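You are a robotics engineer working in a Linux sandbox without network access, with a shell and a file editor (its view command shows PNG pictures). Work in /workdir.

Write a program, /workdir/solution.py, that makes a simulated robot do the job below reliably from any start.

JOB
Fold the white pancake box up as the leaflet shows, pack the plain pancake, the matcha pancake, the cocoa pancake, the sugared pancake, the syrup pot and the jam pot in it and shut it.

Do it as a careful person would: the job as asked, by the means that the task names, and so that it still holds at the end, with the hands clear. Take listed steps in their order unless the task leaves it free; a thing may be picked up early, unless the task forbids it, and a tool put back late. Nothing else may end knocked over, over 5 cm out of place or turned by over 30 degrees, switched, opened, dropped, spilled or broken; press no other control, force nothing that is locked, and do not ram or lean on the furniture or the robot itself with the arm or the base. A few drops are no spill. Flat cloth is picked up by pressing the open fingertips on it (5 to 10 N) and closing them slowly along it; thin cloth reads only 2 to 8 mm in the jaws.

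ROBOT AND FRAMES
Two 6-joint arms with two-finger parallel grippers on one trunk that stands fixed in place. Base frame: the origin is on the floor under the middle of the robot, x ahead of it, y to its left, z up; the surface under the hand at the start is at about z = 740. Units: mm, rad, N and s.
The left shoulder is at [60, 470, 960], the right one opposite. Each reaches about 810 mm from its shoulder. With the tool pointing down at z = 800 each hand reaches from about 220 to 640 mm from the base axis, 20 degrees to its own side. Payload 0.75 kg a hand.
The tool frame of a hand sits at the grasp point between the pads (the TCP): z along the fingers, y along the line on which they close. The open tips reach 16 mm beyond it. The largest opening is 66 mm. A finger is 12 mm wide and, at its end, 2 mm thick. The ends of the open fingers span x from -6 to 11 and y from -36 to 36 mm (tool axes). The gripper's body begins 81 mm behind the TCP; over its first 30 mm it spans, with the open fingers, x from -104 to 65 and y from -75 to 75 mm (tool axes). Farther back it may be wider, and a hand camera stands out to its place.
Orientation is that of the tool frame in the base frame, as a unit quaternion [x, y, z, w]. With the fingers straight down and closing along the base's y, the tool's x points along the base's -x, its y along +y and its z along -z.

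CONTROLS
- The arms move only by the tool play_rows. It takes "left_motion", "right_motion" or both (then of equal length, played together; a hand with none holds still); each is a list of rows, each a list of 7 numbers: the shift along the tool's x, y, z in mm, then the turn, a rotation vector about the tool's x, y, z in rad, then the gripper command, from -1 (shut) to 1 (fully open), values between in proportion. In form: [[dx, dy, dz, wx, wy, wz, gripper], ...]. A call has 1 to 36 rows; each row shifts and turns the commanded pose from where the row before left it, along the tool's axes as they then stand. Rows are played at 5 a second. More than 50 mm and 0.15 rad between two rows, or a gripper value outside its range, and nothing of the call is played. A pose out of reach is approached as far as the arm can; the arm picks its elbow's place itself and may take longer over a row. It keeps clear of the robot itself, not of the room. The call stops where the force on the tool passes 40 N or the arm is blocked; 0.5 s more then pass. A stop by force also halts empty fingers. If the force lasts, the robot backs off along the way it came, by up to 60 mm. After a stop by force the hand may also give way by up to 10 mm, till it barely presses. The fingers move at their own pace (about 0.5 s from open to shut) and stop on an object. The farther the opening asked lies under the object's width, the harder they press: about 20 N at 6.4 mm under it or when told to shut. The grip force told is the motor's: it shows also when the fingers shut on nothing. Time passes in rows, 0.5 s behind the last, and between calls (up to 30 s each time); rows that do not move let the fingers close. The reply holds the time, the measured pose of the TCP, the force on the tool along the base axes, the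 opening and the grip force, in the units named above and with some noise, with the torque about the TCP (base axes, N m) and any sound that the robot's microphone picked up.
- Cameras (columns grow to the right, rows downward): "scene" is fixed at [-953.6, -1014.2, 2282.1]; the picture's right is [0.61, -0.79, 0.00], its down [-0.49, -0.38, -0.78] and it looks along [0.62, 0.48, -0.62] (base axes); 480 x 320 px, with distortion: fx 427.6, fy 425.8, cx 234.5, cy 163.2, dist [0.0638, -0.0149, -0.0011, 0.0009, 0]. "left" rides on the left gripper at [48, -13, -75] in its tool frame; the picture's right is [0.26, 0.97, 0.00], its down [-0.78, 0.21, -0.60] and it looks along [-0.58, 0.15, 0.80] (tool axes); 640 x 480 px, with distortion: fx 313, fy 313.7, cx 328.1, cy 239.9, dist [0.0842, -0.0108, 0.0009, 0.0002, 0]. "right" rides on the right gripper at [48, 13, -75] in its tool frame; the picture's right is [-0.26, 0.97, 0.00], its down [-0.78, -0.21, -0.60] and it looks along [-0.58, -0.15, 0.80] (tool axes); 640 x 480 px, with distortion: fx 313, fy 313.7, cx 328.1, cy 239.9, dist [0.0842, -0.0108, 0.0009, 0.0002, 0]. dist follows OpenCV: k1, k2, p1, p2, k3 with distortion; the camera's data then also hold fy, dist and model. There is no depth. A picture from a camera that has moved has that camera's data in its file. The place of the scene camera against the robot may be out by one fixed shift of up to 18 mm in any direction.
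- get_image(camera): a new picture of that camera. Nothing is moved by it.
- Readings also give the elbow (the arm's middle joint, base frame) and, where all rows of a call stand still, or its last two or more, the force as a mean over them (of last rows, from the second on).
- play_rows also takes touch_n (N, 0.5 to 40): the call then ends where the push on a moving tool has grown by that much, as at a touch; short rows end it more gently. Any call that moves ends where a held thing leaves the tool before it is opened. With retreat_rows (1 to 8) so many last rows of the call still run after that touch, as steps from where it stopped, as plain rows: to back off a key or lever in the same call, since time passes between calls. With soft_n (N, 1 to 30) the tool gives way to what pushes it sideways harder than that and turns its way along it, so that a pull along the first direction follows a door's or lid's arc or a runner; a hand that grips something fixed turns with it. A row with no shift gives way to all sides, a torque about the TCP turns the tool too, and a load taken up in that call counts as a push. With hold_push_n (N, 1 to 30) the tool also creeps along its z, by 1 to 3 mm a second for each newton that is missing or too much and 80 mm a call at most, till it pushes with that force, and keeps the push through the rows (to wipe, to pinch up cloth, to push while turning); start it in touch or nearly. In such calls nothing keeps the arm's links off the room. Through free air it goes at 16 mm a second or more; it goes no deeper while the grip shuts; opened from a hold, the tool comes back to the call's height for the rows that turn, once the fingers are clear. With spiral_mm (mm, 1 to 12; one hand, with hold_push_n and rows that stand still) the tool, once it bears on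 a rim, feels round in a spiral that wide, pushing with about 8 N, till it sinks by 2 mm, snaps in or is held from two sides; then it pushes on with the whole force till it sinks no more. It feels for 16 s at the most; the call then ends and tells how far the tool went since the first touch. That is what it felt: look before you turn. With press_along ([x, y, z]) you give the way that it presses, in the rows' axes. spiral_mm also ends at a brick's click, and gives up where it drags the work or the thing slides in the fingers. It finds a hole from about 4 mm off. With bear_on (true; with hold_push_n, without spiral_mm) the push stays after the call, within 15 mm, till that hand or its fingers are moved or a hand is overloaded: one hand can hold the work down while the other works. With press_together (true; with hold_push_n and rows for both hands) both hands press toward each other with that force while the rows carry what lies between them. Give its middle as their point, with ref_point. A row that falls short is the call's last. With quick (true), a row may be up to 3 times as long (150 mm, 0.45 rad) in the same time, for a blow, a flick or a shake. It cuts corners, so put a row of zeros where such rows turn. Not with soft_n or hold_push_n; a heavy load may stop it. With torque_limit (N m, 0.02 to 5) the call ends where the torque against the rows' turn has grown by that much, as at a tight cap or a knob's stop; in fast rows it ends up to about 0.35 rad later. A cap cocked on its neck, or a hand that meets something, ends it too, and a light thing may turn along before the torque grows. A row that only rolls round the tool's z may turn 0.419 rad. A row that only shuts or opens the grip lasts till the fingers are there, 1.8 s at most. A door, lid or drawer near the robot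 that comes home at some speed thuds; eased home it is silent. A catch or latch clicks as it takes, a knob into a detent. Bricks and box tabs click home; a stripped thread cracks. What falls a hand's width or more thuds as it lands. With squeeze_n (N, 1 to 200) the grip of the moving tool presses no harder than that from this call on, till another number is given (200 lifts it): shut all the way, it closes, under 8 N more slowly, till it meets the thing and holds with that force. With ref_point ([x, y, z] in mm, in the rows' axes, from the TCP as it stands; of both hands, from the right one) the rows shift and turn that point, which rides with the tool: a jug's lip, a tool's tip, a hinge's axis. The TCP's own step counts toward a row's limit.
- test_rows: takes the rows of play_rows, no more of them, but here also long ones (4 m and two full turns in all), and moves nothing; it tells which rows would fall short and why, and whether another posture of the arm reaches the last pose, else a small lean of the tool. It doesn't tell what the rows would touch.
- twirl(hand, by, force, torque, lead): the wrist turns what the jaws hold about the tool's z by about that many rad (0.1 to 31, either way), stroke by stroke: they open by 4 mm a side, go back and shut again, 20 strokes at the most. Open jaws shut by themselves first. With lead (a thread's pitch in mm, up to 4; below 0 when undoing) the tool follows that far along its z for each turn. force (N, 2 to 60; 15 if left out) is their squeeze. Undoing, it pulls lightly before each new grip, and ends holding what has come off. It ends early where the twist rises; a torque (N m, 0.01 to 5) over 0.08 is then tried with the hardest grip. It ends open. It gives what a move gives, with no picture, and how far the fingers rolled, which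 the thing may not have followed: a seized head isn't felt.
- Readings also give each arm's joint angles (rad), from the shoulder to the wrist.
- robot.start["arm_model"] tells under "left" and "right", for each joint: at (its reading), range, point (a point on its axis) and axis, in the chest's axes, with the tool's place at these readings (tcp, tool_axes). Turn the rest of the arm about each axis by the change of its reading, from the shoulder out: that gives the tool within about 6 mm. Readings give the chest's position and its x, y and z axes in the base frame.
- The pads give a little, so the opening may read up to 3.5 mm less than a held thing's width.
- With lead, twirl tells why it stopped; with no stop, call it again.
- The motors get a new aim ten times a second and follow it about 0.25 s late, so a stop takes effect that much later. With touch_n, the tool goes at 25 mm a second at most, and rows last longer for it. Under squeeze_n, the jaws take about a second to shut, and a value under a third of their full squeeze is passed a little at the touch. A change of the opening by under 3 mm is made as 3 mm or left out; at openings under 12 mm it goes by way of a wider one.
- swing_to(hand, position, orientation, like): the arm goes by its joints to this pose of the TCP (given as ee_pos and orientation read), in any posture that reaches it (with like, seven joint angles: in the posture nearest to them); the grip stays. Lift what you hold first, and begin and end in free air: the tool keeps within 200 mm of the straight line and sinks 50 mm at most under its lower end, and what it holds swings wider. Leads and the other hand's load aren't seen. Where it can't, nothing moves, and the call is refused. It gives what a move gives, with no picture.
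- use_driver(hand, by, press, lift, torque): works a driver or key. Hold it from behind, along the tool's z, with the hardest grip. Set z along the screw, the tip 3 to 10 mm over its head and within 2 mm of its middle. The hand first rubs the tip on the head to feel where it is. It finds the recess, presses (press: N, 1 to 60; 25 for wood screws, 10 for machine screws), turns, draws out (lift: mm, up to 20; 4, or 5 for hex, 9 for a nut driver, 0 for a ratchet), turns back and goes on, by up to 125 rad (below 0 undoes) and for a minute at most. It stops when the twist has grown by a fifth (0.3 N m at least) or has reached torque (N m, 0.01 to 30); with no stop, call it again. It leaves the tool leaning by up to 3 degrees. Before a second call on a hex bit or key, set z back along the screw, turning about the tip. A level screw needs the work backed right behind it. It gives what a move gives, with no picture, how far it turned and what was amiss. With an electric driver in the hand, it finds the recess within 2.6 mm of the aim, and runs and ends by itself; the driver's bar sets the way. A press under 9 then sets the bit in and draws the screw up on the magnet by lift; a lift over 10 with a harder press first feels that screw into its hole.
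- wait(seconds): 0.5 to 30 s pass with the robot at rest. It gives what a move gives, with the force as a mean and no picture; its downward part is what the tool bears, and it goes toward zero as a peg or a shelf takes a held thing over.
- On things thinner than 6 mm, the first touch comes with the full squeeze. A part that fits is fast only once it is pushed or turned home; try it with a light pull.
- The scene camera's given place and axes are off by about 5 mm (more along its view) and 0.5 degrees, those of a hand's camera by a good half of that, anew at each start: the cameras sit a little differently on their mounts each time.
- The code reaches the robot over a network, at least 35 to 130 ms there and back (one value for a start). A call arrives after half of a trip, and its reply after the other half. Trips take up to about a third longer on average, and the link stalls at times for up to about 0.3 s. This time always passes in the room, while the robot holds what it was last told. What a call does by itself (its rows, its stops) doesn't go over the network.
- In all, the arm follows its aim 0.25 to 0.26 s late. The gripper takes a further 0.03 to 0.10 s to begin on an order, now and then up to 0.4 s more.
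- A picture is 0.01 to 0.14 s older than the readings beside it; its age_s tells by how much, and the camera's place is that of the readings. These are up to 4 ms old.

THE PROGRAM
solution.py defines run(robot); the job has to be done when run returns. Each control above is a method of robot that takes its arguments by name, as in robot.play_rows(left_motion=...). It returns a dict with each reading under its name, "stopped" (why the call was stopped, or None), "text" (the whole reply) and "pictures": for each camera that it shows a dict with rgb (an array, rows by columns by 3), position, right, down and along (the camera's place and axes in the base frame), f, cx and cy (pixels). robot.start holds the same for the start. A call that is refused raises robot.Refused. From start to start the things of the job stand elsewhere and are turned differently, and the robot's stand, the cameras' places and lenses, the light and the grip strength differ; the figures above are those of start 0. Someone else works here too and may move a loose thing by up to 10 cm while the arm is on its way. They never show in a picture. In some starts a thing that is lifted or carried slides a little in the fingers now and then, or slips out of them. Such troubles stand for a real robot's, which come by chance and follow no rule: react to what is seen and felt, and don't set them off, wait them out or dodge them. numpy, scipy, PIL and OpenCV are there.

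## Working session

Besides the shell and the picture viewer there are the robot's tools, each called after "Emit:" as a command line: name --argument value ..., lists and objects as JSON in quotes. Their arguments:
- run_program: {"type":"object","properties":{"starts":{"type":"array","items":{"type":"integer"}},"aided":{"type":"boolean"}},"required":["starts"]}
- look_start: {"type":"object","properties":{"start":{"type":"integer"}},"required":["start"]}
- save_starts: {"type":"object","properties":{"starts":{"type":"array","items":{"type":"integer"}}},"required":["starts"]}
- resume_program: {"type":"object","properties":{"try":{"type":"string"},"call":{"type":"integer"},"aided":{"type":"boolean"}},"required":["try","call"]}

Start 0 reads:
time_s: 0.0
left_ee_pos: [333.3, 437.9, 1010.1]
left_orientation: [0.001, 1.0, 0.001, -0.003]
left_contact_force: [0.1, 0.3, 0.0]
left_ft_torque: [0.02, -0.02, 0.01]
left_gripper_width: 66.1
left_grasp_force: 0.0
left_joint angles: [0.117, -0.257, 0.0, 2.012, -0.002, 1.391, 0.115]
left_elbow: [42.0, 472.0, 1264.8]
right_ee_pos: [290.2, -3.3, 1056.5]
right_orientation: [-0.001, 1.0, -0.006, -0.003]
right_contact_force: [0.3, -0.5, -0.6]
right_ft_torque: [0.03, -0.01, -0.02]
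right_gripper_width: 66.1
right_grasp_force: 0.0
right_joint angles: [1.112, 0.74, 0.0, 0.436, 0.002, 1.979, 1.11]
right_elbow: [168.9, -248.9, 1141.1]
chest position: [-0.1, 0.2, 960.0]
chest axes: [[1.0, 0.0, 0.0], [0.0, 1.0, 0.0], [0.0, 0.0, 1.0]]
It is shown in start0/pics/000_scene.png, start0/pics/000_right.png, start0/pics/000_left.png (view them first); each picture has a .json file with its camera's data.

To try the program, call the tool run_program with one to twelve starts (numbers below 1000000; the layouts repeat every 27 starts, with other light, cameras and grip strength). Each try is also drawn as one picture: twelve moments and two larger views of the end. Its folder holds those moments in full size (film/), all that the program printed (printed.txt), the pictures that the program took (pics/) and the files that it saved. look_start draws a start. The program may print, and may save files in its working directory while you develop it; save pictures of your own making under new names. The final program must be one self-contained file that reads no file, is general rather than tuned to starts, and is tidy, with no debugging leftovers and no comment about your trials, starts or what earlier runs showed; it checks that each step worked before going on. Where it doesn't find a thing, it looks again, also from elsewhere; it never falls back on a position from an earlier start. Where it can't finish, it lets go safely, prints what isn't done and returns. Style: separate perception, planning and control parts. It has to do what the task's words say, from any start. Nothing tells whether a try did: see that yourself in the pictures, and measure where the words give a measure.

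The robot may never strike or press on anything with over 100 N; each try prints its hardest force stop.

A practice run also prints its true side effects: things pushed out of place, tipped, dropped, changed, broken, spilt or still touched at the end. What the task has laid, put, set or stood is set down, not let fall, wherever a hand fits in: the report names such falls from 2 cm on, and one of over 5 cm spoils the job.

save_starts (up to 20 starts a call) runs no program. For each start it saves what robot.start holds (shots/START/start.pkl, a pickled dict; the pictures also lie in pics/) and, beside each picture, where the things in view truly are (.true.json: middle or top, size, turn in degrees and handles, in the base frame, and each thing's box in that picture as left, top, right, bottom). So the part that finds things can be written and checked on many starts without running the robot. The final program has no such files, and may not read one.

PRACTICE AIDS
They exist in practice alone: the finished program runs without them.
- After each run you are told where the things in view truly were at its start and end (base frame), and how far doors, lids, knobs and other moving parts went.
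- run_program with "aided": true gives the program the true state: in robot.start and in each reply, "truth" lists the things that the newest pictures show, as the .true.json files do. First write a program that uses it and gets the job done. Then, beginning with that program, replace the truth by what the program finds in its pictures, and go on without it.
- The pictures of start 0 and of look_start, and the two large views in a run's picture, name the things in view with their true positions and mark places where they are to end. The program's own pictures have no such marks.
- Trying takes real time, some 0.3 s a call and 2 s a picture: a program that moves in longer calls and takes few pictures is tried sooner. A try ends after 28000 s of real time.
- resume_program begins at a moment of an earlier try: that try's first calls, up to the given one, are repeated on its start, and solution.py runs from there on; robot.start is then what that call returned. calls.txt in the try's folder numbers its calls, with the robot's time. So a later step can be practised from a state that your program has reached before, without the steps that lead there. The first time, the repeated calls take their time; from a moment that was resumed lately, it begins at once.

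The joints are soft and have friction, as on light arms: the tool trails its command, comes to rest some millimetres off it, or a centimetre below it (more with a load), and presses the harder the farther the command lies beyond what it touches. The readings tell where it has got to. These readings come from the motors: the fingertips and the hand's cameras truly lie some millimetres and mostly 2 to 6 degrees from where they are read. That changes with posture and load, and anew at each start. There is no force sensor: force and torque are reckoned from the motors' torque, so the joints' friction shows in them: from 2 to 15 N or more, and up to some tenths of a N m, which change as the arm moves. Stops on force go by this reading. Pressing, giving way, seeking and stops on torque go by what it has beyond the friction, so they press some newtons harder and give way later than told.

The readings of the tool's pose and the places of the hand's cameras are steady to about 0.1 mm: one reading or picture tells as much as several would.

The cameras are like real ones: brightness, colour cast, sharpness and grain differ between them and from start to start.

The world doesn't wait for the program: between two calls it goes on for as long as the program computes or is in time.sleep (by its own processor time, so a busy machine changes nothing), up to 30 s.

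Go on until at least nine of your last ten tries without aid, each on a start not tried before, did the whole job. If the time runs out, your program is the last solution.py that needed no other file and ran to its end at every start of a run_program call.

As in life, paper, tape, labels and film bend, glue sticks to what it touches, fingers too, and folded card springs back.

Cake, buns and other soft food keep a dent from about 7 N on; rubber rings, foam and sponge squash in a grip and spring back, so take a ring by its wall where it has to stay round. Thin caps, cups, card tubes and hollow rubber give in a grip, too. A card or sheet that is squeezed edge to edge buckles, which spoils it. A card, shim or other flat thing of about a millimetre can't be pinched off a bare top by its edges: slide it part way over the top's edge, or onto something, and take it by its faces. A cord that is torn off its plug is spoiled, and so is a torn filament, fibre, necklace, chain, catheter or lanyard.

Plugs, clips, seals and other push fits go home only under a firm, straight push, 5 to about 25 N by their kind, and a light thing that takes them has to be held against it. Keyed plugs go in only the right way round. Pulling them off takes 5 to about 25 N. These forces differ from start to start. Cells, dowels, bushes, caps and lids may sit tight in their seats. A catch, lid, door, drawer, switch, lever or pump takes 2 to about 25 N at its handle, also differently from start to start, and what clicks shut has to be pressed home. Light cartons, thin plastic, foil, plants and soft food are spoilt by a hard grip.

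```bash
cd /workdir; ls -laR . | head -50; for f in start0/pics/*.json; do echo $f; cat $f; echo; done; nproc; free -g; python3 -c "import cv2, scipy, numpy; print(cv2.__version__, scipy.__version__, numpy.__version__)"
```

```text
.:
total 16
drwxr-xr-x  4 agent agent 4096 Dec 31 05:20 .
drwxr-xr-x 22 root  root  4096 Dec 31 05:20 ..
drwxr-xr-x  2 agent agent 4096 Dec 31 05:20 pics
drwxr-xr-x  3 agent agent 4096 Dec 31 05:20 start0

./pics:
total 8
drwxr-xr-x 2 agent agent 4096 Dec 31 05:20 .
drwxr-xr-x 4 agent agent 4096 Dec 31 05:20 ..

./start0:
total 12
drwxr-xr-x 3 agent agent 4096 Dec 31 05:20 .
drwxr-xr-x 4 agent agent 4096 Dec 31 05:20 ..
drwxr-xr-x 2 agent agent 4096 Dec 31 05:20 pics

./start0/pics:
total 1152
drwxr-xr-x 2 agent agent   4096 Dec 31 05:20 .
drwxr-xr-x 3 agent agent   4096 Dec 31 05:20 ..
-rw-r--r-- 1 agent agent    274 Jan  1  1970 000_left.json
-rw-r--r-- 1 agent agent 457991 Jan  1  1970 000_left.png
-rw-r--r-- 1 agent agent    272 Jan  1  1970 000_right.json
-rw-r--r-- 1 agent agent 471252 Jan  1  1970 000_right.png
-rw-r--r-- 1 agent agent    276 Jan  1  1970 000_scene.json
-rw-r--r-- 1 agent agent 225141 Jan  1  1970 000_scene.png
start0/pics/000_left.json
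{"position": [285.0, 424.8, 1084.4], "right": [-0.2554, 0.9668, 0.0023], "down": [0.7785, 0.2043, 0.5934], "along": [0.5733, 0.1532, -0.8049], "f": 313.0, "cx": 328.1, "cy": 239.9, "fy": 313.7, "dist": [0.0842, -0.0108, 0.0009, 0.0002, 0], "model": "radial", "age_s": 0.044}
start0/pics/000_right.json
{"position": [242.7, 10.3, 1131.5], "right": [0.254, 0.9671, -0.014], "down": [0.7795, -0.1961, 0.5949], "along": [0.5726, -0.162, -0.8037], "f": 313.0, "cx": 328.1, "cy": 239.9, "fy": 313.7, "dist": [0.0842, -0.0108, 0.0009, 0.0002, 0], "model": "radial", "age_s": 0.037}
start0/pics/000_scene.json
{"position": [-953.6, -1014.2, 2282.1], "right": [0.6131, -0.79, 0.0], "down": [-0.4932, -0.3828, -0.7811], "along": [0.6171, 0.4789, -0.6244], "f": 427.6, "cx": 234.5, "cy": 163.2, "fy": 425.8, "dist": [0.0638, -0.0149, -0.0011, 0.0009, 0], "model": "radial", "age_s": 0.047}
2
               total        used        free      shared  buff/cache   available
Mem:               3           0           3           0           0           3
Swap:              0           0           0
4.12.0 1.16.1 2.3.5
```

View /workdir/start0/pics/000_scene.png

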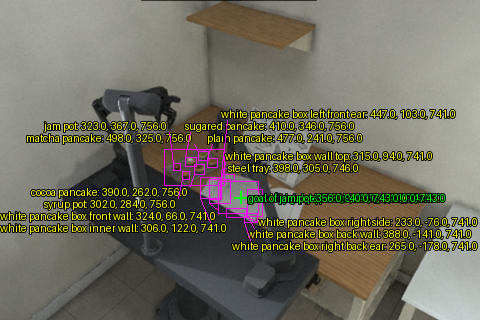

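View /workdir/start0/pics/000_right.png

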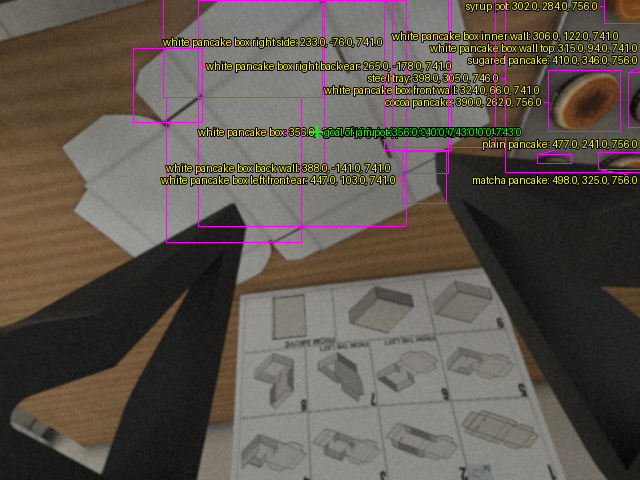

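View /workdir/start0/pics/000_left.png

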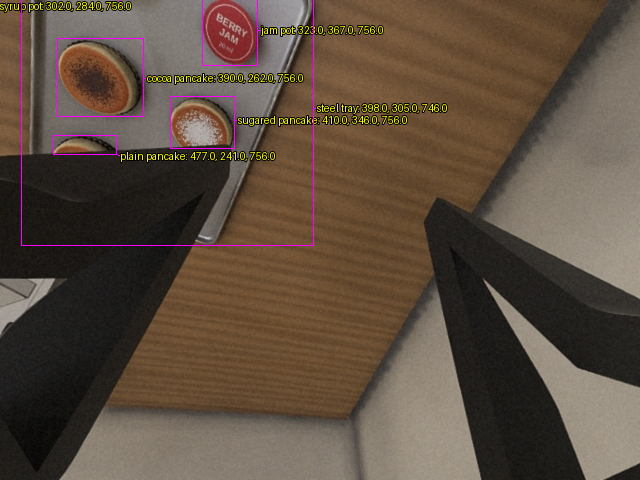

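Emit:
save_starts --starts '[0,1,2,3,4,5,6,7,8,9,10,11,12,13]'

```text
shots/0: start.pkl, pics/000_scene.true.json, pics/000_right.true.json, pics/000_left.true.json
shots/1: start.pkl, pics/000_scene.true.json, pics/000_right.true.json, pics/000_left.true.json
shots/2: start.pkl, pics/000_scene.true.json, pics/000_right.true.json, pics/000_left.true.json
shots/3: start.pkl, pics/000_scene.true.json, pics/000_right.true.json, pics/000_left.true.json
shots/4: start.pkl, pics/000_scene.true.json, pics/000_right.true.json, pics/000_left.true.json
shots/5: start.pkl, pics/000_scene.true.json, pics/000_right.true.json, pics/000_left.true.json
shots/6: start.pkl, pics/000_scene.true.json, pics/000_right.true.json, pics/000_left.true.json
shots/7: start.pkl, pics/000_scene.true.json, pics/000_right.true.json, pics/000_left.true.json
shots/8: start.pkl, pics/000_scene.true.json, pics/000_right.true.json, pics/000_left.true.json
shots/9: start.pkl, pics/000_scene.true.json, pics/000_right.true.json, pics/000_left.true.json
shots/10: start.pkl, pics/000_scene.true.json, pics/000_right.true.json, pics/000_left.true.json
shots/11: start.pkl, pics/000_scene.true.json, pics/000_right.true.json, pics/000_left.true.json
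shots/12: start.pkl, pics/000_scene.true.json, pics/000_right.true.json, pics/000_left.true.json
shots/13: start.pkl, pics/000_scene.true.json, pics/000_right.true.json, pics/000_left.true.json
```

```bash
cd /workdir; ls shots/0/pics; cat shots/0/pics/000_scene.true.json; echo; python3 -c "
import pickle
d=pickle.load(open('shots/0/start.pkl','rb'))
for k,v in d.items():
    if k=='pictures':
        for c,p in v.items():
            print(c,{kk:(vv if kk!='rgb' else vv.shape) for kk,vv in p.items()})
    else: print(k,':',v)
"
```

```text
000_left.json
000_left.png
000_left.true.json
000_right.json
000_right.png
000_right.true.json
000_scene.json
000_scene.png
000_scene.true.json
{"time_s": 0.0, "things": [{"name": "white pancake box", "centre": [356.0, -38.0, 741.0], "size": [203.0, 163.0, 3.0], "yaw": -163.0, "tilt": 0, "foot_top_z": [740.0, 743.0], "box": [218, 181, 258, 213]}, {"name": "plain pancake", "centre": [477.0, 241.0, 756.0], "size": [57.0, 57.0, 25.0], "yaw": -104.0, "tilt": 0, "foot_top_z": [744.0, 769.0], "box": [207, 158, 217, 167]}, {"name": "white pancake box inside", "top": [356.0, -40.0, 743.0], "size": [176.0, 126.0], "yaw": -163.0}, {"name": "matcha pancake", "centre": [498.0, 325.0, 756.0], "size": [57.0, 57.0, 25.0], "yaw": -24.0, "tilt": 0, "foot_top_z": [744.0, 769.0], "box": [198, 151, 208, 160]}, {"name": "cocoa pancake", "centre": [390.0, 262.0, 756.0], "size": [57.0, 57.0, 25.0], "yaw": 56.0, "tilt": 0, "foot_top_z": [744.0, 769.0], "box": [194, 164, 204, 174]}, {"name": "sugared pancake", "centre": [410.0, 346.0, 756.0], "size": [57.0, 57.0, 25.0], "yaw": 136.0, "tilt": 0, "foot_top_z": [744.0, 769.0], "box": [185, 157, 196, 166]}, {"name": "syrup pot", "centre": [302.0, 284.0, 756.0], "size": [42.0, 42.0, 24.0], "yaw": 76.0, "tilt": 0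, "foot_top_z": [744.0, 768.0], "box": [182, 171, 189, 179]}, {"name": "jam pot", "centre": [323.0, 367.0, 756.0], "size": [42.0, 42.0, 24.0], "yaw": 76.0, "tilt": 0, "foot_top_z": [744.0, 768.0], "box": [173, 163, 180, 170]}, {"name": "steel tray", "centre": [398.0, 305.0, 746.0], "size": [190.0, 290.0, 12.0], "yaw": 76.0, "tilt": 0, "foot_top_z": [740.0, 752.0], "box": [164, 149, 224, 185]}, {"name": "white pancake box front wall", "centre": [324.0, 66.0, 741.0], "moves": "turns", "axis": [0.96, 0.3, 0.0], "pivot": [332.0, 40.0, 741.0], "now": -0.0, "shut_open": [90.0, 0.0], "box": [209, 179, 230, 203]}, {"name": "white pancake box right side", "centre": [233.0, -76.0, 741.0], "moves": "turns", "axis": [-0.3, 0.96, 0.0], "pivot": [259.0, -68.0, 741.0], "now": 0.0, "shut_open": [90.0, 0.0], "box": [226, 208, 246, 217]}, {"name": "white pancake box wall top", "centre": [315.0, 94.0, 741.0], "moves": "turns", "axis": [0.96, 0.3, 0.0], "pivot": [316.0, 91.0, 741.0], "now": -0.0, "shut_open": [90.0, 0.0], "box": [209, 179, 221, 199]}, {"name": "white pancake box inner wall", "centre": [306.0, 122.0, 741.0], "handles": [[301.0, 140.0, 741.0]], "moves": "turns", "axis": [0.96, 0.3, 0.0], "pivot": [314.0, 97.0, 741.0], "now": -0.0, "shut_open": [90.0, 0.0], "box": [200, 177, 220, 198]}, {"name": "white pancake box back wall", "centre": [388.0, -141.0, 741.0], "moves": "turns", "axis": [-0.96, -0.3, 0.0], "pivot": [380.0, -116.0, 741.0], "now": -0.0, "shut_open": [90.0, 0.0], "box": [247, 189, 262, 216]}, {"name": "white pancake box right back ear", "centre": [265.0, -178.0, 741.0], "handles": [[276.0, -199.0, 741.0]], "moves": "turns", "axis": [-0.96, -0.3, 0.0], "pivot": [256.0, -151.0, 741.0], "now": 0.0, "shut_open": [90.0, 0.0], "box": [244, 213, 257, 222]}, {"name": "white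 pancake box left front ear", "centre": [447.0, 103.0, 741.0], "handles": [[430.0, 121.0, 741.0]], "moves": "turns", "axis": [0.96, 0.3, 0.0], "pivot": [456.0, 75.0, 741.0], "now": -0.0, "shut_open": [90.0, 0.0], "box": [221, 174, 234, 181]}]}
stopped : None
text : time_s: 0.0
left_ee_pos: [333.3, 437.9, 1010.1]
left_orientation: [0.001, 1.0, 0.001, -0.003]
left_contact_force: [0.1, 0.3, 0.0]
left_ft_torque: [0.02, -0.02, 0.01]
left_gripper_width: 66.1
left_grasp_force: 0.0
left_joint angles: [0.117, -0.257, 0.0, 2.012, -0.002, 1.391, 0.115]
left_elbow: [42.0, 472.0, 1264.8]
right_ee_pos: [290.2, -3.3, 1056.5]
right_orientation: [-0.001, 1.0, -0.006, -0.003]
right_contact_force: [0.3, -0.5, -0.6]
right_ft_torque: [0.03, -0.01, -0.02]
right_gripper_width: 66.1
right_grasp_force: 0.0
right_joint angles: [1.112, 0.74, 0.0, 0.436, 0.002, 1.979, 1.11]
right_elbow: [168.9, -248.9, 1141.1]
chest position: [-0.1, 0.2, 960.0]
chest axes: [[1.0, 0.0, 0.0], [0.0, 1.0, 0.0], [0.0, 0.0, 1.0]]
time_s : 0.0
left_ee_pos : [333.3, 437.9, 1010.1]
left_orientation : [0.001, 1.0, 0.001, -0.003]
left_contact_force : [0.1, 0.3, 0.0]
left_ft_torque : [0.02, -0.02, 0.01]
left_gripper_width : 66.1
left_grasp_force : 0.0
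left_joint angles : [0.117, -0.257, 0.0, 2.012, -0.002, 1.391, 0.115]
left_elbow : [42.0, 472.0, 1264.8]
right_ee_pos : [290.2, -3.3, 1056.5]
right_orientation : [-0.001, 1.0, -0.006, -0.003]
right_contact_force : [0.3, -0.5, -0.6]
right_ft_torque : [0.03, -0.01, -0.02]
right_gripper_width : 66.1
right_grasp_force : 0.0
right_joint angles : [1.112, 0.74, 0.0, 0.436, 0.002, 1.979, 1.11]
right_elbow : [168.9, -248.9, 1141.1]
chest position : [-0.1, 0.2, 960.0]
chest axes : [[1.0, 0.0, 0.0], [0.0, 1.0, 0.0], [0.0, 0.0, 1.0]]
scene {'position': array([ -953.6, -1014.2,  2282.1]), 'right': array([ 0.6131, -0.79  ,  0.    ]), 'down': array([-0.4932, -0.3828, -0.7811]), 'along': array([ 0.6171,  0.4789, -0.6244]), 'f': 427.6, 'cx': 234.5, 'cy': 163.2, 'fy': 425.8, 'dist': array([ 0.0638, -0.0149, -0.0011,  0.0009,  0.    ]), 'model': 'radial', 'age_s': 0.047, 'rgb': (320, 480, 3)}
right {'position': array([ 242.7,   10.3, 1131.5]), 'right': array([ 0.254 ,  0.9671, -0.014 ]), 'down': array([ 0.7795, -0.1961,  0.5949]), 'along': array([ 0.5726, -0.162 , -0.8037]), 'f': 313.0, 'cx': 328.1, 'cy': 239.9, 'fy': 313.7, 'dist': array([ 0.0842, -0.0108,  0.0009,  0.0002,  0.    ]), 'model': 'radial', 'age_s': 0.037, 'rgb': (480, 640, 3)}
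left {'position': array([ 285. ,  424.8, 1084.4]), 'right': array([-0.2554,  0.9668,  0.0023]), 'down': array([0.7785, 0.2043, 0.5934]), 'along': array([ 0.5733,  0.1532, -0.8049]), 'f': 313.0, 'cx': 328.1, 'cy': 239.9, 'fy': 313.7, 'dist': array([ 0.0842, -0.0108,  0.0009,  0.0002,  0.    ]), 'model': 'radial', 'age_s': 0.044, 'rgb': (480, 640, 3)}
arm_model : {'left': {'at': [0.11711, -0.25569, 0.0, 2.01254, -0.00087, 1.39103, 0.11467], 'range': [[-3.05433, 3.05433], [-1.81514, 1.22173], [0.0, 0.0], [0.03491, 3.10669], [-3.05433, 3.05433], [-1.8326, 2.19911], [-3.05433, 3.05433]], 'point': [[60.0, 470.0, -48.0], [60.0, 470.0, 0.0], [60.0, 470.0, 0.0], [41.8, 472.1, 305.3], [237.0, 449.2, 268.3], [334.6, 437.7, 249.8], [334.0, 437.8, 145.1]], 'axis': [[0.0, 0.0, -1.0], [0.1169, 0.9931, 0.0], [0.0, 0.0, 0.0], [0.1169, 0.9931, 0.0], [-0.976, 0.1149, 0.185], [0.1171, 0.9931, 0.0009], [0.0062, -0.0016, 1.0]], 'slides': [False, False, False, False, False, False, False], 'tcp': [333.5, 438.0, 50.1], 'tool_axes': [[-1.0, 0.0018, 0.0054], [0.0018, 1.0, 0.0016], [-0.0054, 0.0016, -1.0]]}, 'right': {'at': [1.11247, 0.74037, 0.0, 0.43668, 0.00105, 1.9792, 1.1109], 'range': [[-3.05433, 3.05433], [-1.81514, 1.22173], [0.0, 0.0], [0.03491, 3.10669], [-3.05433, 3.05433], [-1.8326, 2.19911], [-3.05433, 3.05433]], 'point': [[60.0, -470.0, -48.1], [60.0, -470.0, 0.0], [60.0, -470.0, 0.0], [169.0, -249.1, 181.3], [250.7, -83.5, 258.0], [291.6, -0.6, 296.4], [290.8, -2.0, 191.6]], 'axis': [[0.0, 0.0, 1.0], [-0.8968, 0.4425, 0.0], [0.0, 0.0, 0.0], [-0.8968, 0.4425, 0.0], [0.4086, 0.8282, 0.3837], [-0.897, 0.4421, 0.0009], [-0.0073, -0.0127, -0.9999]], 'slides': [False, False, False, False, False, False, False], 'tcp': [290.2, -3.2, 96.7], 'tool_axes': [[-1.0, -0.0011, 0.0066], [-0.0012, 0.9999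, -0.0127], [-0.0065, -0.0127, -0.9999]]}}
```

Emit:
save_starts --starts '[14,15,16,17,18,19,20,21,22,23,24,25,26]'

```text
shots/14: start.pkl, pics/000_scene.true.json, pics/000_right.true.json, pics/000_left.true.json
shots/15: start.pkl, pics/000_scene.true.json, pics/000_right.true.json, pics/000_left.true.json
shots/16: start.pkl, pics/000_scene.true.json, pics/000_right.true.json, pics/000_left.true.json
shots/17: start.pkl, pics/000_scene.true.json, pics/000_right.true.json, pics/000_left.true.json
shots/18: start.pkl, pics/000_scene.true.json, pics/000_right.true.json, pics/000_left.true.json
shots/19: start.pkl, pics/000_scene.true.json, pics/000_right.true.json, pics/000_left.true.json
shots/20: start.pkl, pics/000_scene.true.json, pics/000_right.true.json, pics/000_left.true.json
shots/21: start.pkl, pics/000_scene.true.json, pics/000_right.true.json, pics/000_left.true.json
shots/22: start.pkl, pics/000_scene.true.json, pics/000_right.true.json, pics/000_left.true.json
shots/23: start.pkl, pics/000_scene.true.json, pics/000_right.true.json, pics/000_left.true.json
shots/24: start.pkl, pics/000_scene.true.json, pics/000_right.true.json, pics/000_left.true.json
shots/25: start.pkl, pics/000_scene.true.json, pics/000_right.true.json, pics/000_left.true.json
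shots/26: start.pkl, pics/000_scene.true.json, pics/000_right.true.json, pics/000_left.true.json
```

```bash
cd /workdir; python3 -c "
import json,pickle
for s in range(27):
    th={}
    for c in ['scene','left','right']:
        for t in json.load(open(f'shots/{s}/pics/000_{c}.true.json'))['things']:
            th[t['name']]=t
    d=pickle.load(open(f'shots/{s}/start.pkl','rb'))
    b=th['white pancake box']; tr=th.get('steel tray',{})
    print(s,b['centre'],b['size'],b['yaw'],'| tray',tr.get('centre'),tr.get('yaw'),'|',d['left_ee_pos'],d['right_ee_pos'],d['chest position'], len(th))
    if s==0: names=set(th)
    names|=set(th)
print(names)
"
python3 -c "
from PIL import Image
for k in range(3):
    W=Image.new('RGB',(1440,960))
    for i in range(9):
        W.paste(Image.open(f'/workdir/shots/{k*9+i}/pics/000_scene.png'),((i%3)*480,(i//3)*320))
    W.save(f'/tmp/sc{k}.png')
"
```

```text
0 [356.0, -38.0, 741.0] [203.0, 163.0, 3.0] -163.0 | tray [398.0, 305.0, 746.0] 76.0 | [333.3, 437.9, 1010.1] [290.2, -3.3, 1056.5] [-0.1, 0.2, 960.0] 16
1 [429.0, -114.0, 741.0] [203.0, 163.0, 3.0] 163.0 | tray [402.0, 256.0, 746.0] 88.0 | [405.5, 386.0, 976.0] [353.8, 7.5, 969.5] [-0.0, 0.1, 959.9] 16
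2 [415.0, -110.0, 741.0] [203.0, 163.0, 3.0] 165.0 | tray [420.0, 277.0, 746.0] -35.0 | [334.3, 367.3, 1016.4] [290.2, -7.5, 1062.5] [-0.1, 0.0, 959.9] 16
3 [466.0, -124.0, 741.0] [203.0, 163.0, 3.0] 180.0 | tray [390.0, 232.0, 746.0] 170.0 | [406.2, 370.1, 1055.6] [351.2, -45.2, 1001.5] [-0.1, 0.0, 960.0] 16
4 [425.0, -184.0, 741.0] [203.0, 163.0, 3.0] -177.0 | tray None None | [329.5, 258.4, 1073.0] [346.5, -72.3, 990.5] [0.0, 0.0, 959.9] 16
5 [424.0, -85.0, 741.0] [203.0, 163.0, 3.0] -174.0 | tray [448.0, 285.0, 746.0] -87.0 | [354.9, 349.5, 1024.4] [289.5, -22.1, 1060.8] [0.0, -0.1, 960.0] 16
6 [363.0, -101.0, 741.0] [203.0, 163.0, 3.0] 178.0 | tray [445.0, 327.0, 746.0] 59.0 | [359.2, 444.1, 1018.1] [288.7, 14.4, 945.2] [-0.0, -0.0, 960.1] 16
7 [350.0, -173.0, 741.0] [203.0, 163.0, 3.0] -164.0 | tray [453.0, 287.0, 746.0] 46.0 | [336.1, 249.6, 1046.8] [353.3, -24.3, 1021.4] [-0.0, -0.1, 960.0] 16
8 [459.0, -165.0, 741.0] [203.0, 163.0, 3.0] -170.0 | tray [511.0, 292.0, 746.0] 69.0 | [420.1, 367.6, 984.8] [284.0, -59.9, 1069.5] [0.1, -0.2, 959.9] 16
9 [374.0, -129.0, 741.0] [203.0, 163.0, 3.0] 161.0 | tray [409.0, 260.0, 746.0] 95.0 | [411.2, 402.9, 1023.1] [289.0, -7.4, 945.4] [0.2, -0.1, 960.1] 16
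10 [447.0, -142.0, 741.0] [203.0, 163.0, 3.0] -164.0 | tray [390.0, 271.0, 746.0] -71.0 | [450.7, 363.7, 994.5] [289.0, -19.4, 945.9] [-0.0, -0.0, 960.1] 16
11 [336.0, -52.0, 741.0] [203.0, 163.0, 3.0] -174.0 | tray None None | [415.8, 394.9, 1045.3] [284.6, -55.2, 1049.1] [0.1, 0.2, 959.9] 16
12 [351.0, -54.0, 741.0] [203.0, 163.0, 3.0] -161.0 | tray None None | [332.0, 467.1, 1039.6] [284.4, 51.5, 945.4] [0.0, 0.0, 959.9] 16
13 [469.0, -175.0, 741.0] [203.0, 163.0, 3.0] 167.0 | tray [386.0, 265.0, 746.0] -22.0 | [348.1, 232.5, 1041.7] [284.0, -59.5, 1049.7] [0.0, 0.1, 959.9] 16
14 [434.0, -145.0, 741.0] [203.0, 163.0, 3.0] -147.0 | tray [420.0, 240.0, 746.0] 159.0 | [369.6, 254.8, 992.0] [353.2, -20.2, 984.9] [0.1, -0.1, 960.1] 16
15 [338.0, -91.0, 741.0] [203.0, 163.0, 3.0] -162.0 | tray None None | [348.9, 384.7, 1063.5] [288.2, -15.3, 946.0] [0.0, -0.1, 960.1] 16
16 [341.0, -123.0, 741.0] [203.0, 163.0, 3.0] 167.0 | tray [389.0, 316.0, 746.0] -162.0 | [346.0, 431.1, 984.0] [287.6, 30.7, 944.9] [-0.2, -0.0, 959.9] 16
17 [412.0, -64.0, 741.0] [203.0, 163.0, 3.0] -153.0 | tray [385.0, 310.0, 746.0] -178.0 | [365.9, 429.9, 1063.4] [290.2, -0.4, 1034.9] [0.1, -0.1, 959.8] 16
18 [346.0, -86.0, 741.0] [203.0, 163.0, 3.0] 169.0 | tray [532.0, 275.0, 746.0] 58.0 | [401.2, 341.2, 1016.1] [352.8, -28.4, 1023.0] [0.2, -0.2, 960.1] 16
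19 [352.0, -153.0, 741.0] [203.0, 163.0, 3.0] -178.0 | tray [388.0, 287.0, 746.0] 115.0 | [407.5, 372.7, 1063.2] [289.1, -22.9, 1058.3] [0.1, 0.1, 959.8] 16
20 [389.0, -113.0, 741.0] [203.0, 163.0, 3.0] -157.0 | tray [412.0, 312.0, 746.0] 7.0 | [310.4, 317.0, 1061.9] [289.4, 9.3, 986.0] [-0.1, 0.1, 960.0] 16
21 [423.0, -127.0, 741.0] [203.0, 163.0, 3.0] -167.0 | tray [404.0, 243.0, 746.0] -75.0 | [448.6, 361.7, 1033.8] [289.8, -11.4, 1048.1] [-0.1, 0.2, 960.1] 16
22 [333.0, -94.0, 741.0] [203.0, 163.0, 3.0] -177.0 | tray None None | [435.0, 414.4, 1021.7] [289.0, -20.8, 1012.2] [0.1, 0.0, 960.0] 16
23 [449.0, -184.0, 741.0] [203.0, 163.0, 3.0] -173.0 | tray None None | [375.0, 331.6, 1060.8] [344.7, -78.4, 975.0] [-0.1, 0.0, 960.1] 16
24 [396.0, -61.0, 741.0] [203.0, 163.0, 3.0] 176.0 | tray None None | [416.0, 413.7, 1070.8] [289.2, 9.9, 945.6] [0.1, -0.1, 960.0] 16
25 [470.0, -176.0, 741.0] [203.0, 163.0, 3.0] -168.0 | tray [411.0, 258.0, 746.0] 12.0 | [356.3, 319.5, 1036.7] [353.0, -23.6, 985.3] [0.1, -0.1, 960.0] 16
26 [421.0, -189.0, 741.0] [203.0, 163.0, 3.0] 142.0 | tray [415.0, 250.0, 746.0] -103.0 | [412.5, 268.2, 976.2] [288.6, -27.8, 1037.9] [-0.1, 0.0, 960.0] 16
{'white pancake box right front ear', 'white pancake box left side', 'white pancake box right side', 'white pancake box inner wall', 'matcha pancake', 'white pancake box wall top', 'white pancake box', 'white pancake box front wall', 'white pancake box left front ear', 'syrup pot', 'jam pot', 'cocoa pancake', 'white pancake box back wall', 'white pancake box right back ear', 'white pancake box inside', 'sugared pancake', 'steel tray', 'plain pancake'}
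```

View /tmp/sc0.png

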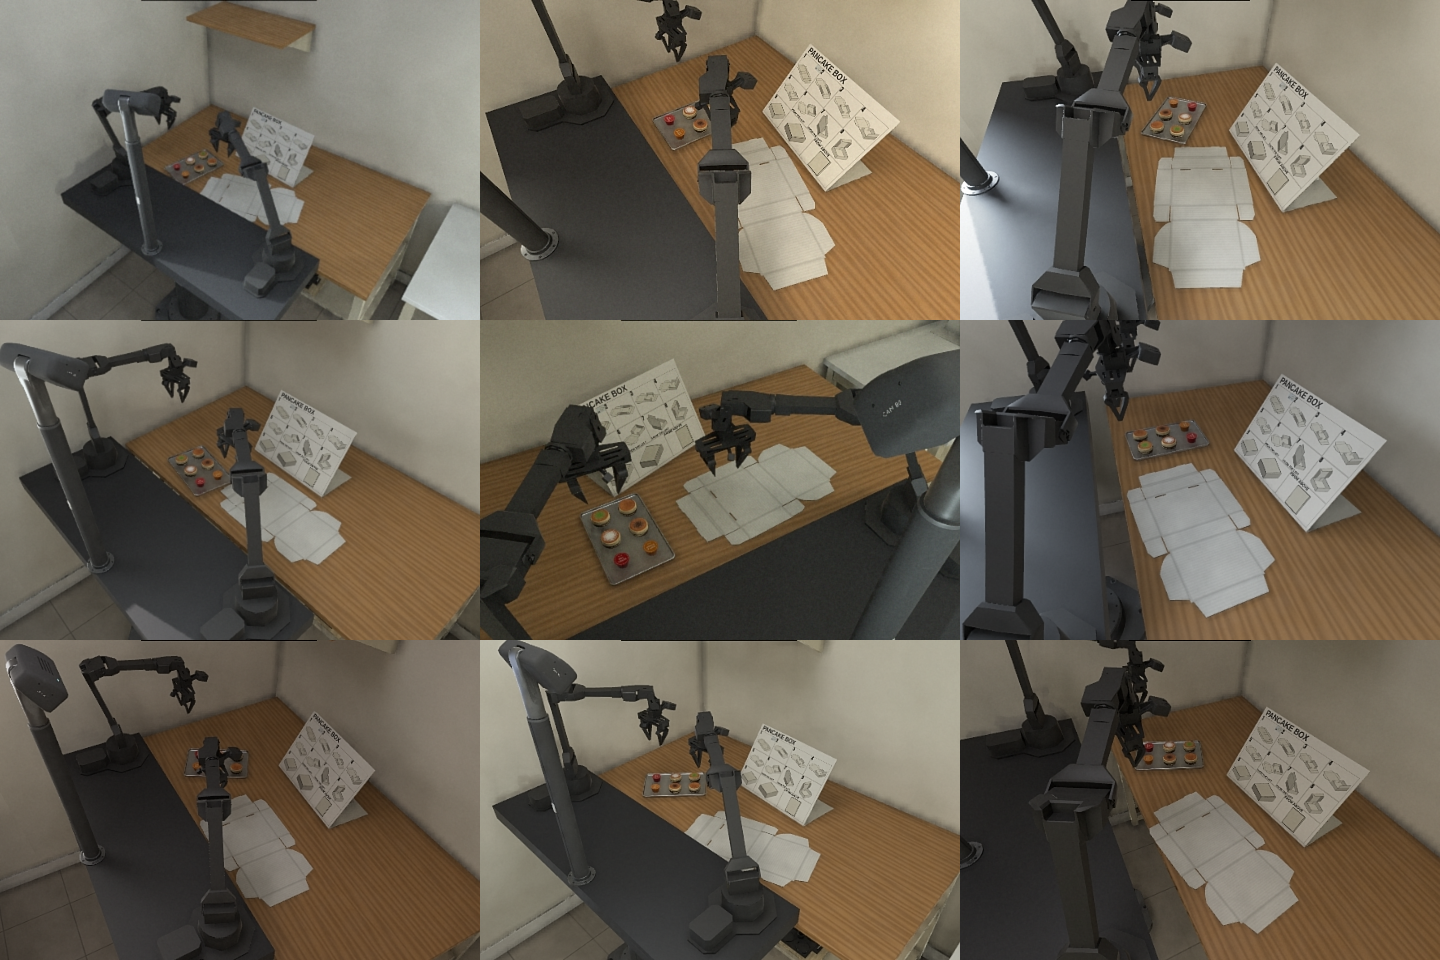

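View /tmp/sc1.png

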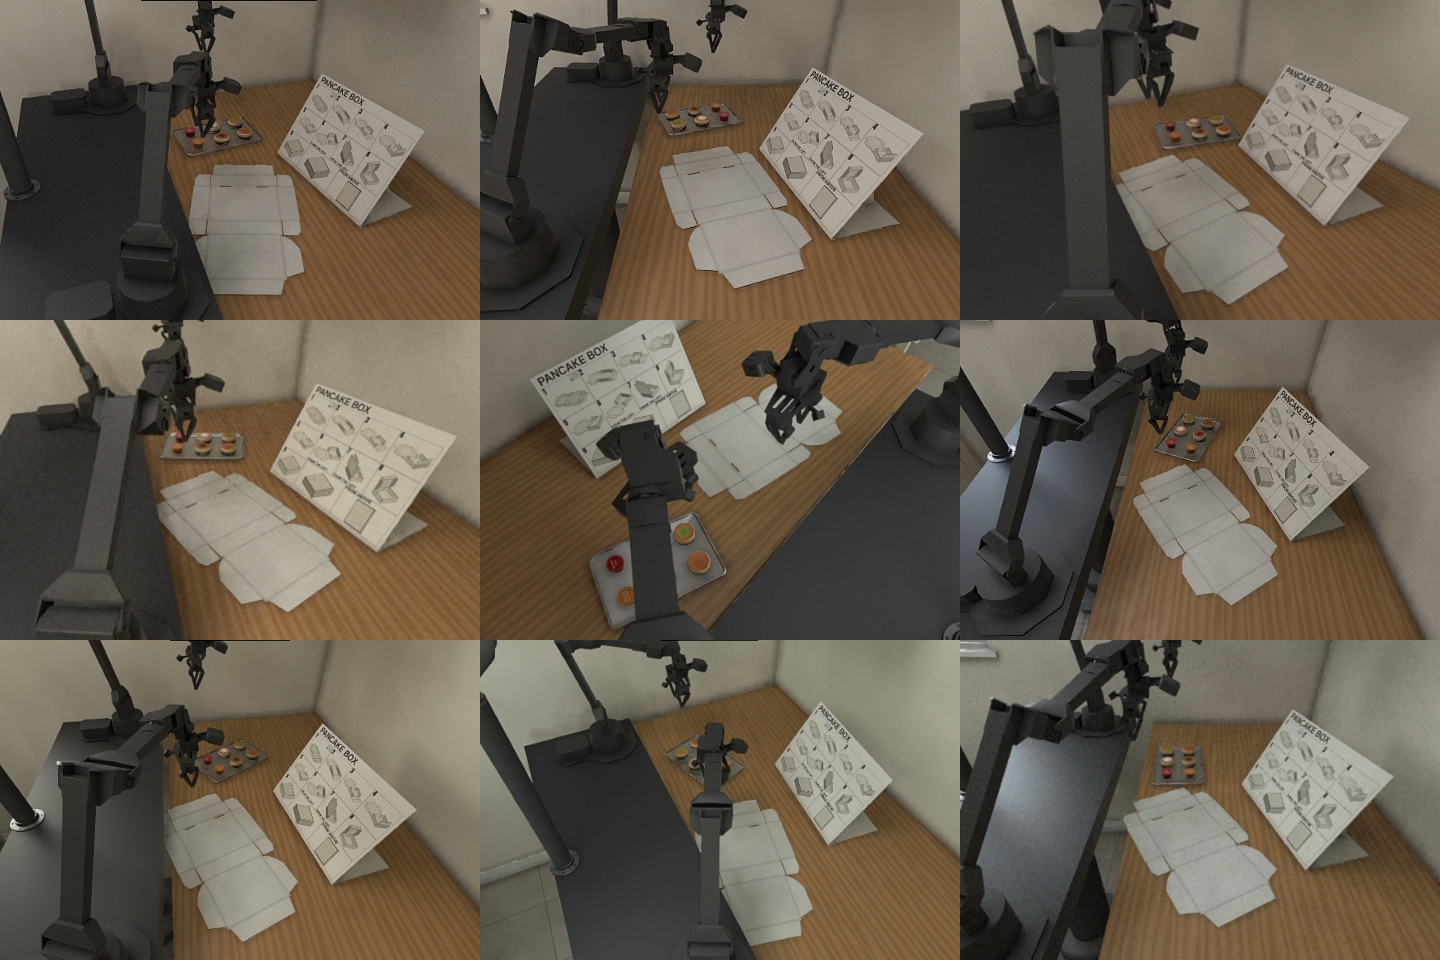

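View /tmp/sc2.png

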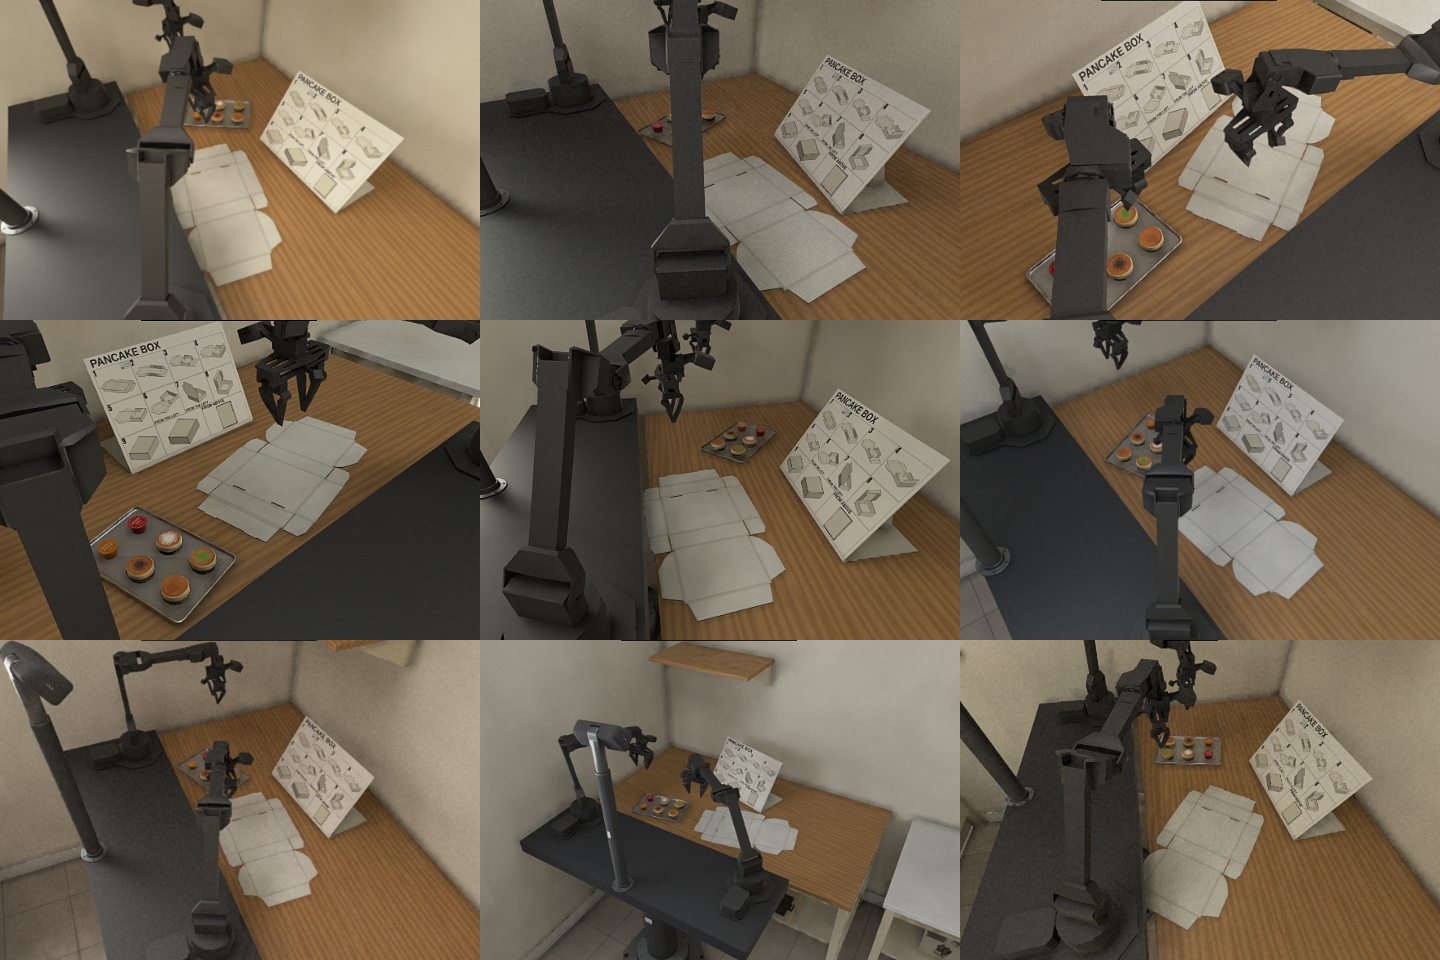

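Emit:
look_start --start 5

```text
time_s: 0.0
left_ee_pos: [354.9, 349.5, 1024.4]
left_orientation: [0.0, 1.0, 0.001, -0.004]
left_contact_force: [0.1, 0.1, -0.3]
left_ft_torque: [0.02, -0.03, -0.02]
left_gripper_width: 66.0
left_grasp_force: 0.1
left_joint angles: [0.387, -0.119, 0.0, 1.826, 0.002, 1.443, 0.386]
left_elbow: [81.0, 461.0, 1265.0]
right_ee_pos: [289.5, -22.1, 1060.8]
right_orientation: [0.0, 1.0, -0.005, -0.002]
right_contact_force: [-0.2, 1.0, 0.3]
right_ft_torque: [-0.02, 0.0, 0.02]
right_gripper_width: 66.0
right_grasp_force: 0.1
right_joint angles: [1.098, 0.6, 0.0, 0.679, 0.0, 1.876, 1.096]
right_elbow: [159.8, -276.2, 1173.9]
chest position: [0.0, -0.1, 960.0]
chest axes: [[1.0, 0.0004, 0.0], [-0.0004, 1.0, 0.0], [0.0, 0.0, 1.0]]
pictures: runs/003_start5/pics/000_scene.png, runs/003_start5/pics/000_right.png, runs/003_start5/pics/000_left.png
```

```bash
cd /workdir; cat > solution.py <<'EOF'
import numpy as np, os, time, json
from scipy.spatial.transform import Rotation as Rot
def R_of(q): return Rot.from_quat(q).as_matrix()
DOWN=np.array([[-1.,0,0],[0,1,0],[0,0,-1]])
def rz(a): return Rot.from_rotvec([0,0,np.radians(a)]).as_matrix()
def ry(a): return Rot.from_rotvec([0,np.radians(a),0]).as_matrix()
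def rx(a): return Rot.from_rotvec([np.radians(a),0,0]).as_matrix()
def rows(p0,R0,p1,R1,g,step=40,ast=0.13):
    w=Rot.from_matrix(R0.T@R1).as_rotvec()
    n=max(1,int(np.ceil(max(np.linalg.norm(p1-p0)/step,np.linalg.norm(w)/ast))))
    out=[];R=R0
    for i in range(n):
        out.append([*map(float,R.T@(p1-p0)/n),*map(float,w/n),g]); R=R@Rot.from_rotvec(w/n).as_matrix()
    return out
def run(robot):
    print(os.getcwd(), os.listdir('.'))
    r=robot.start
    def go(h,p,R,g=1):
        nonlocal r
        r=robot.play_rows(**{h+'_motion':rows(np.array(r[h+'_ee_pos']),R_of(r[h+'_orientation']),np.array(p,float),R,g)})
        print('want',p); print(r['text']); print(list(r.keys()), list(r['pictures'].keys()))
    go('right',[480,-20,980],ry(-15)@DOWN)
    x=robot.get_image(camera='right'); print(x['text'], x.keys())
    go('right',[540,40,930],ry(-35)@DOWN)
    x=robot.get_image(camera='right')
    go('right',[500,40,1000],ry(-45)@DOWN)
    x=robot.get_image(camera='right')
    go('right',[350,-200,1050],ry(10)@DOWN)
    x=robot.get_image(camera='right')
    print(json.dumps(x.get('truth')))
    go('right',[350,-400,1000],ry(0)@DOWN)
    x=robot.get_image(camera='right')
    print(json.dumps(x.get('truth')))
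    x=robot.get_image(camera='scene')
    print(json.dumps(x.get('truth')))
EOF
```

```text
(no output)
```

Emit:
run_program --starts '[5]' --aided true

```text
start 5: the program ran to its end; ended at 8 s after 11 calls; force stops 0; side effects: none; picture: runs/004_start5/film.png
truly, at the start (base frame, mm): white pancake box middle [424.0, -85.0, 741.0], turned -174.0 degrees; plain pancake middle [354.0, 323.0, 756.0], turned 93.0 degrees; white pancake box inside top [424.0, -87.0, 743.0], turned -174.0 degrees; matcha pancake middle [358.0, 237.0, 756.0], turned 173.0 degrees; cocoa pancake middle [444.0, 327.0, 756.0], turned -107.0 degrees; sugared pancake middle [448.0, 242.0, 756.0], turned -27.0 degrees; syrup pot middle [533.0, 332.0, 756.0], turned -87.0 degrees; jam pot middle [538.0, 246.0, 756.0], turned -87.0 degrees; steel tray middle [448.0, 285.0, 746.0], turned -87.0 degrees; white pancake box right front ear middle [286.0, 8.0, 741.0], turned to -0.0 degrees (shut 90.0, open 0.0); white pancake box right side middle [297.0, -99.0, 741.0], turned to 0.0 degrees (shut 90.0, open 0.0); white pancake box front wall middle [413.0, 22.0, 741.0], turned to -0.0 degrees (shut 90.0, open 0.0); white pancake box wall top middle [410.0, 52.0, 741.0], turned to -0.0 degrees (shut 90.0, open 0.0); white pancake box inner wall middle [407.0, 81.0, 741.0], turned to -0.0 degrees (shut 90.0, open 0.0); white pancake box right back ear middle [308.0, -206.0, 741.0], turned to 0.0 degrees (shut 90.0, open 0.0); white pancake box back wall middle [436.0, -193.0, 741.0], turned to -0.0 degrees (shut 90.0, open 0.0)
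truly, at the end (base frame, mm): white pancake box middle [424.0, -85.0, 741.0], turned -174.0 degrees; plain pancake middle [354.0, 323.0, 756.0], turned 93.0 degrees; matcha pancake middle [358.0, 237.0, 756.0], turned 173.0 degrees; cocoa pancake middle [444.0, 327.0, 756.0], turned -107.0 degrees; sugared pancake middle [448.0, 242.0, 756.0], turned -27.0 degrees; syrup pot middle [533.0, 332.0, 756.0], turned -87.0 degrees; jam pot middle [538.0, 246.0, 756.0], turned -87.0 degrees; white pancake box right lid wing middle [330.0, -311.0, 741.0], turned to 0.0 degrees (shut 90.0, open 0.0); white pancake box lid flap middle [456.0, -393.0, 741.0], turned to 0.0 degrees (shut 90.0, open 0.0); white pancake box lid middle [446.0, -295.0, 741.0], turned to 0.0 degrees (shut 90.0, open 0.0); steel tray middle [448.0, 285.0, 746.0], turned -87.0 degrees; white pancake box right back ear middle [308.0, -206.0, 741.0], turned to 0.0 degrees (shut 90.0, open 0.0); white pancake box back wall middle [436.0, -193.0, 741.0], turned to -0.0 degrees (shut 90.0, open 0.0); white pancake box left lid wing middle [563.0, -287.0, 741.0], turned to 0.0 degrees (shut 90.0, open 0.0); white pancake box inner wall middle [407.0, 81.0, 741.0], turned to -0.0 degrees (shut 90.0, open 0.0); white pancake box right side middle [297.0, -99.0, 741.0], turned to 0.0 degrees (shut 90.0, open 0.0)
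truly, parts that move: white pancake box right front ear turns from 90 (shut) to 0 (open) degrees: -0 at the start, -0 to -0 on the way, -0 at the end; white pancake box right side turns from 90 (shut) to 0 (open) degrees: 0 at the start, 0 to 0 on the way, 0 at the end; white pancake box front wall turns from 90 (shut) to 0 (open) degrees: -0 at the start, -0 to -0 on the way, -0 at the end; white pancake box wall top turns from 90 (shut) to 0 (open) degrees: -0 at the start, -0 to -0 on the way, -0 at the end; white pancake box inner wall turns from 90 (shut) to 0 (open) degrees: -0 at the start, -0 to -0 on the way, -0 at the end; white pancake box right back ear turns from 90 (shut) to 0 (open) degrees: 0 at the start, 0 to 0 on the way, 0 at the end; white pancake box back wall turns from 90 (shut) to 0 (open) degrees: -0 at the start, -0 to -0 on the way, -0 at the end; white pancake box left front ear turns from 90 (shut) to 0 (open) degrees: -0 at the start, -0 to -0 on the way, -0 at the end
7.0, 57.0, 25.0], "yaw": 173.0, "tilt": 0, "foot_top_z": [744.0, 769.0]}, {"name": "cocoa pancake", "centre": [444.0, 327.0, 756.0], "size": [57.0, 57.0, 25.0], "yaw": -107.0, "tilt": 0, "foot_top_z": [744.0, 769.0]}, {"name": "sugared pancake", "centre": [448.0, 242.0, 756.0], "size": [57.0, 57.0, 25.0], "yaw": -27.0, "tilt": 0, "foot_top_z": [744.0, 769.0]}, {"name": "syrup pot", "centre": [533.0, 332.0, 756.0], "size": [42.0, 42.0, 24.0], "yaw": -87.0, "tilt": 0, "foot_top_z": [744.0, 768.0]}, {"name": "jam pot", "centre": [538.0, 246.0, 756.0], "size": [42.0, 42.0, 24.0], "yaw": -87.0, "tilt": 0, "foot_top_z": [744.0, 768.0]}, {"name": "white pancake box right lid wing", "centre": [330.0, -311.0, 741.0], "handles": [[315.0, -325.0, 741.0]], "moves": "turns", "axis": [-0.1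, 0.99, 0.0], "pivot": [350.0, -306.0, 741.0], "now": 0.0, "shut_open": [90.0, 0.0]}, {"name": "white pancake box lid flap", "centre": [456.0, -393.0, 741.0], "handles": [[458.0, -408.0, 741.0]], "moves": "turns", "axis": [-0.99, -0.1, 0.0], "pivot": [454.0, -371.0, 741.0], "now": 0.0, "shut_open": [90.0, 0.0]}, {"name": "white pancake box lid", "centre": [446.0, -295.0, 741.0], "moves": "turns", "axis": [-0.99, -0.1, 0.0], "pivot": [438.0, -219.0, 741.0], "now": 0.0, "shut_open": [90.0, 0.0]}, {"name": "steel tray", "centre": [448.0, 285.0, 746.0], "size": [190.0, 290.0, 12.0], "yaw": -87.0, "tilt": 0, "foot_top_z": [740.0, 752.0]}, {"name": "white pancake box right back ear", "centre": [308.0, -206.0, 741.0], "handles": [[315.0, -228.0, 741.0]], "moves": "turns", "axis": [-0.99, -0.1, 0.0], "pivot": [304.0, -176.0, 741.0], "now": 0.0, "shut_open": [90.0, 0.0]}, {"name": "white pancake box back wall", "centre": [436.0, -193.0, 741.0], "moves": "turns", "axis": [-0.99, -0.1, 0.0], "pivot": [433.0, -166.0, 741.0], "now": -0.0, "shut_open": [90.0, 0.0]}, {"name": "white pancake box left lid wing", "centre": [563.0, -287.0, 741.0], "handles": [[581.0, -297.0, 741.0]], "moves": "turns", "axis": [0.1, -0.99, 0.0], "pivot": [543.0, -285.0, 741.0], "now": 0.0, "shut_open": [90.0, 0.0]}, {"name": "white pancake box inner wall", "centre": [407.0, 81.0, 741.0], "handles": [[405.0, 99.0, 741.0]], "moves": "turns", "axis": [0.99, 0.1, 0.0], "pivot": [410.0, 55.0, 741.0], "now": -0.0, "shut_open": [90.0, 0.0]}, {"name": "white pancake box right side", "centre": [297.0, -99.0, 741.0], "moves": "turns", "axis": [-0.1, 0.99, 0.0], "pivot": [323.0, -96.0, 741.0], "now": 0.0, "shut_open": [90.0, 0.0]}]
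```

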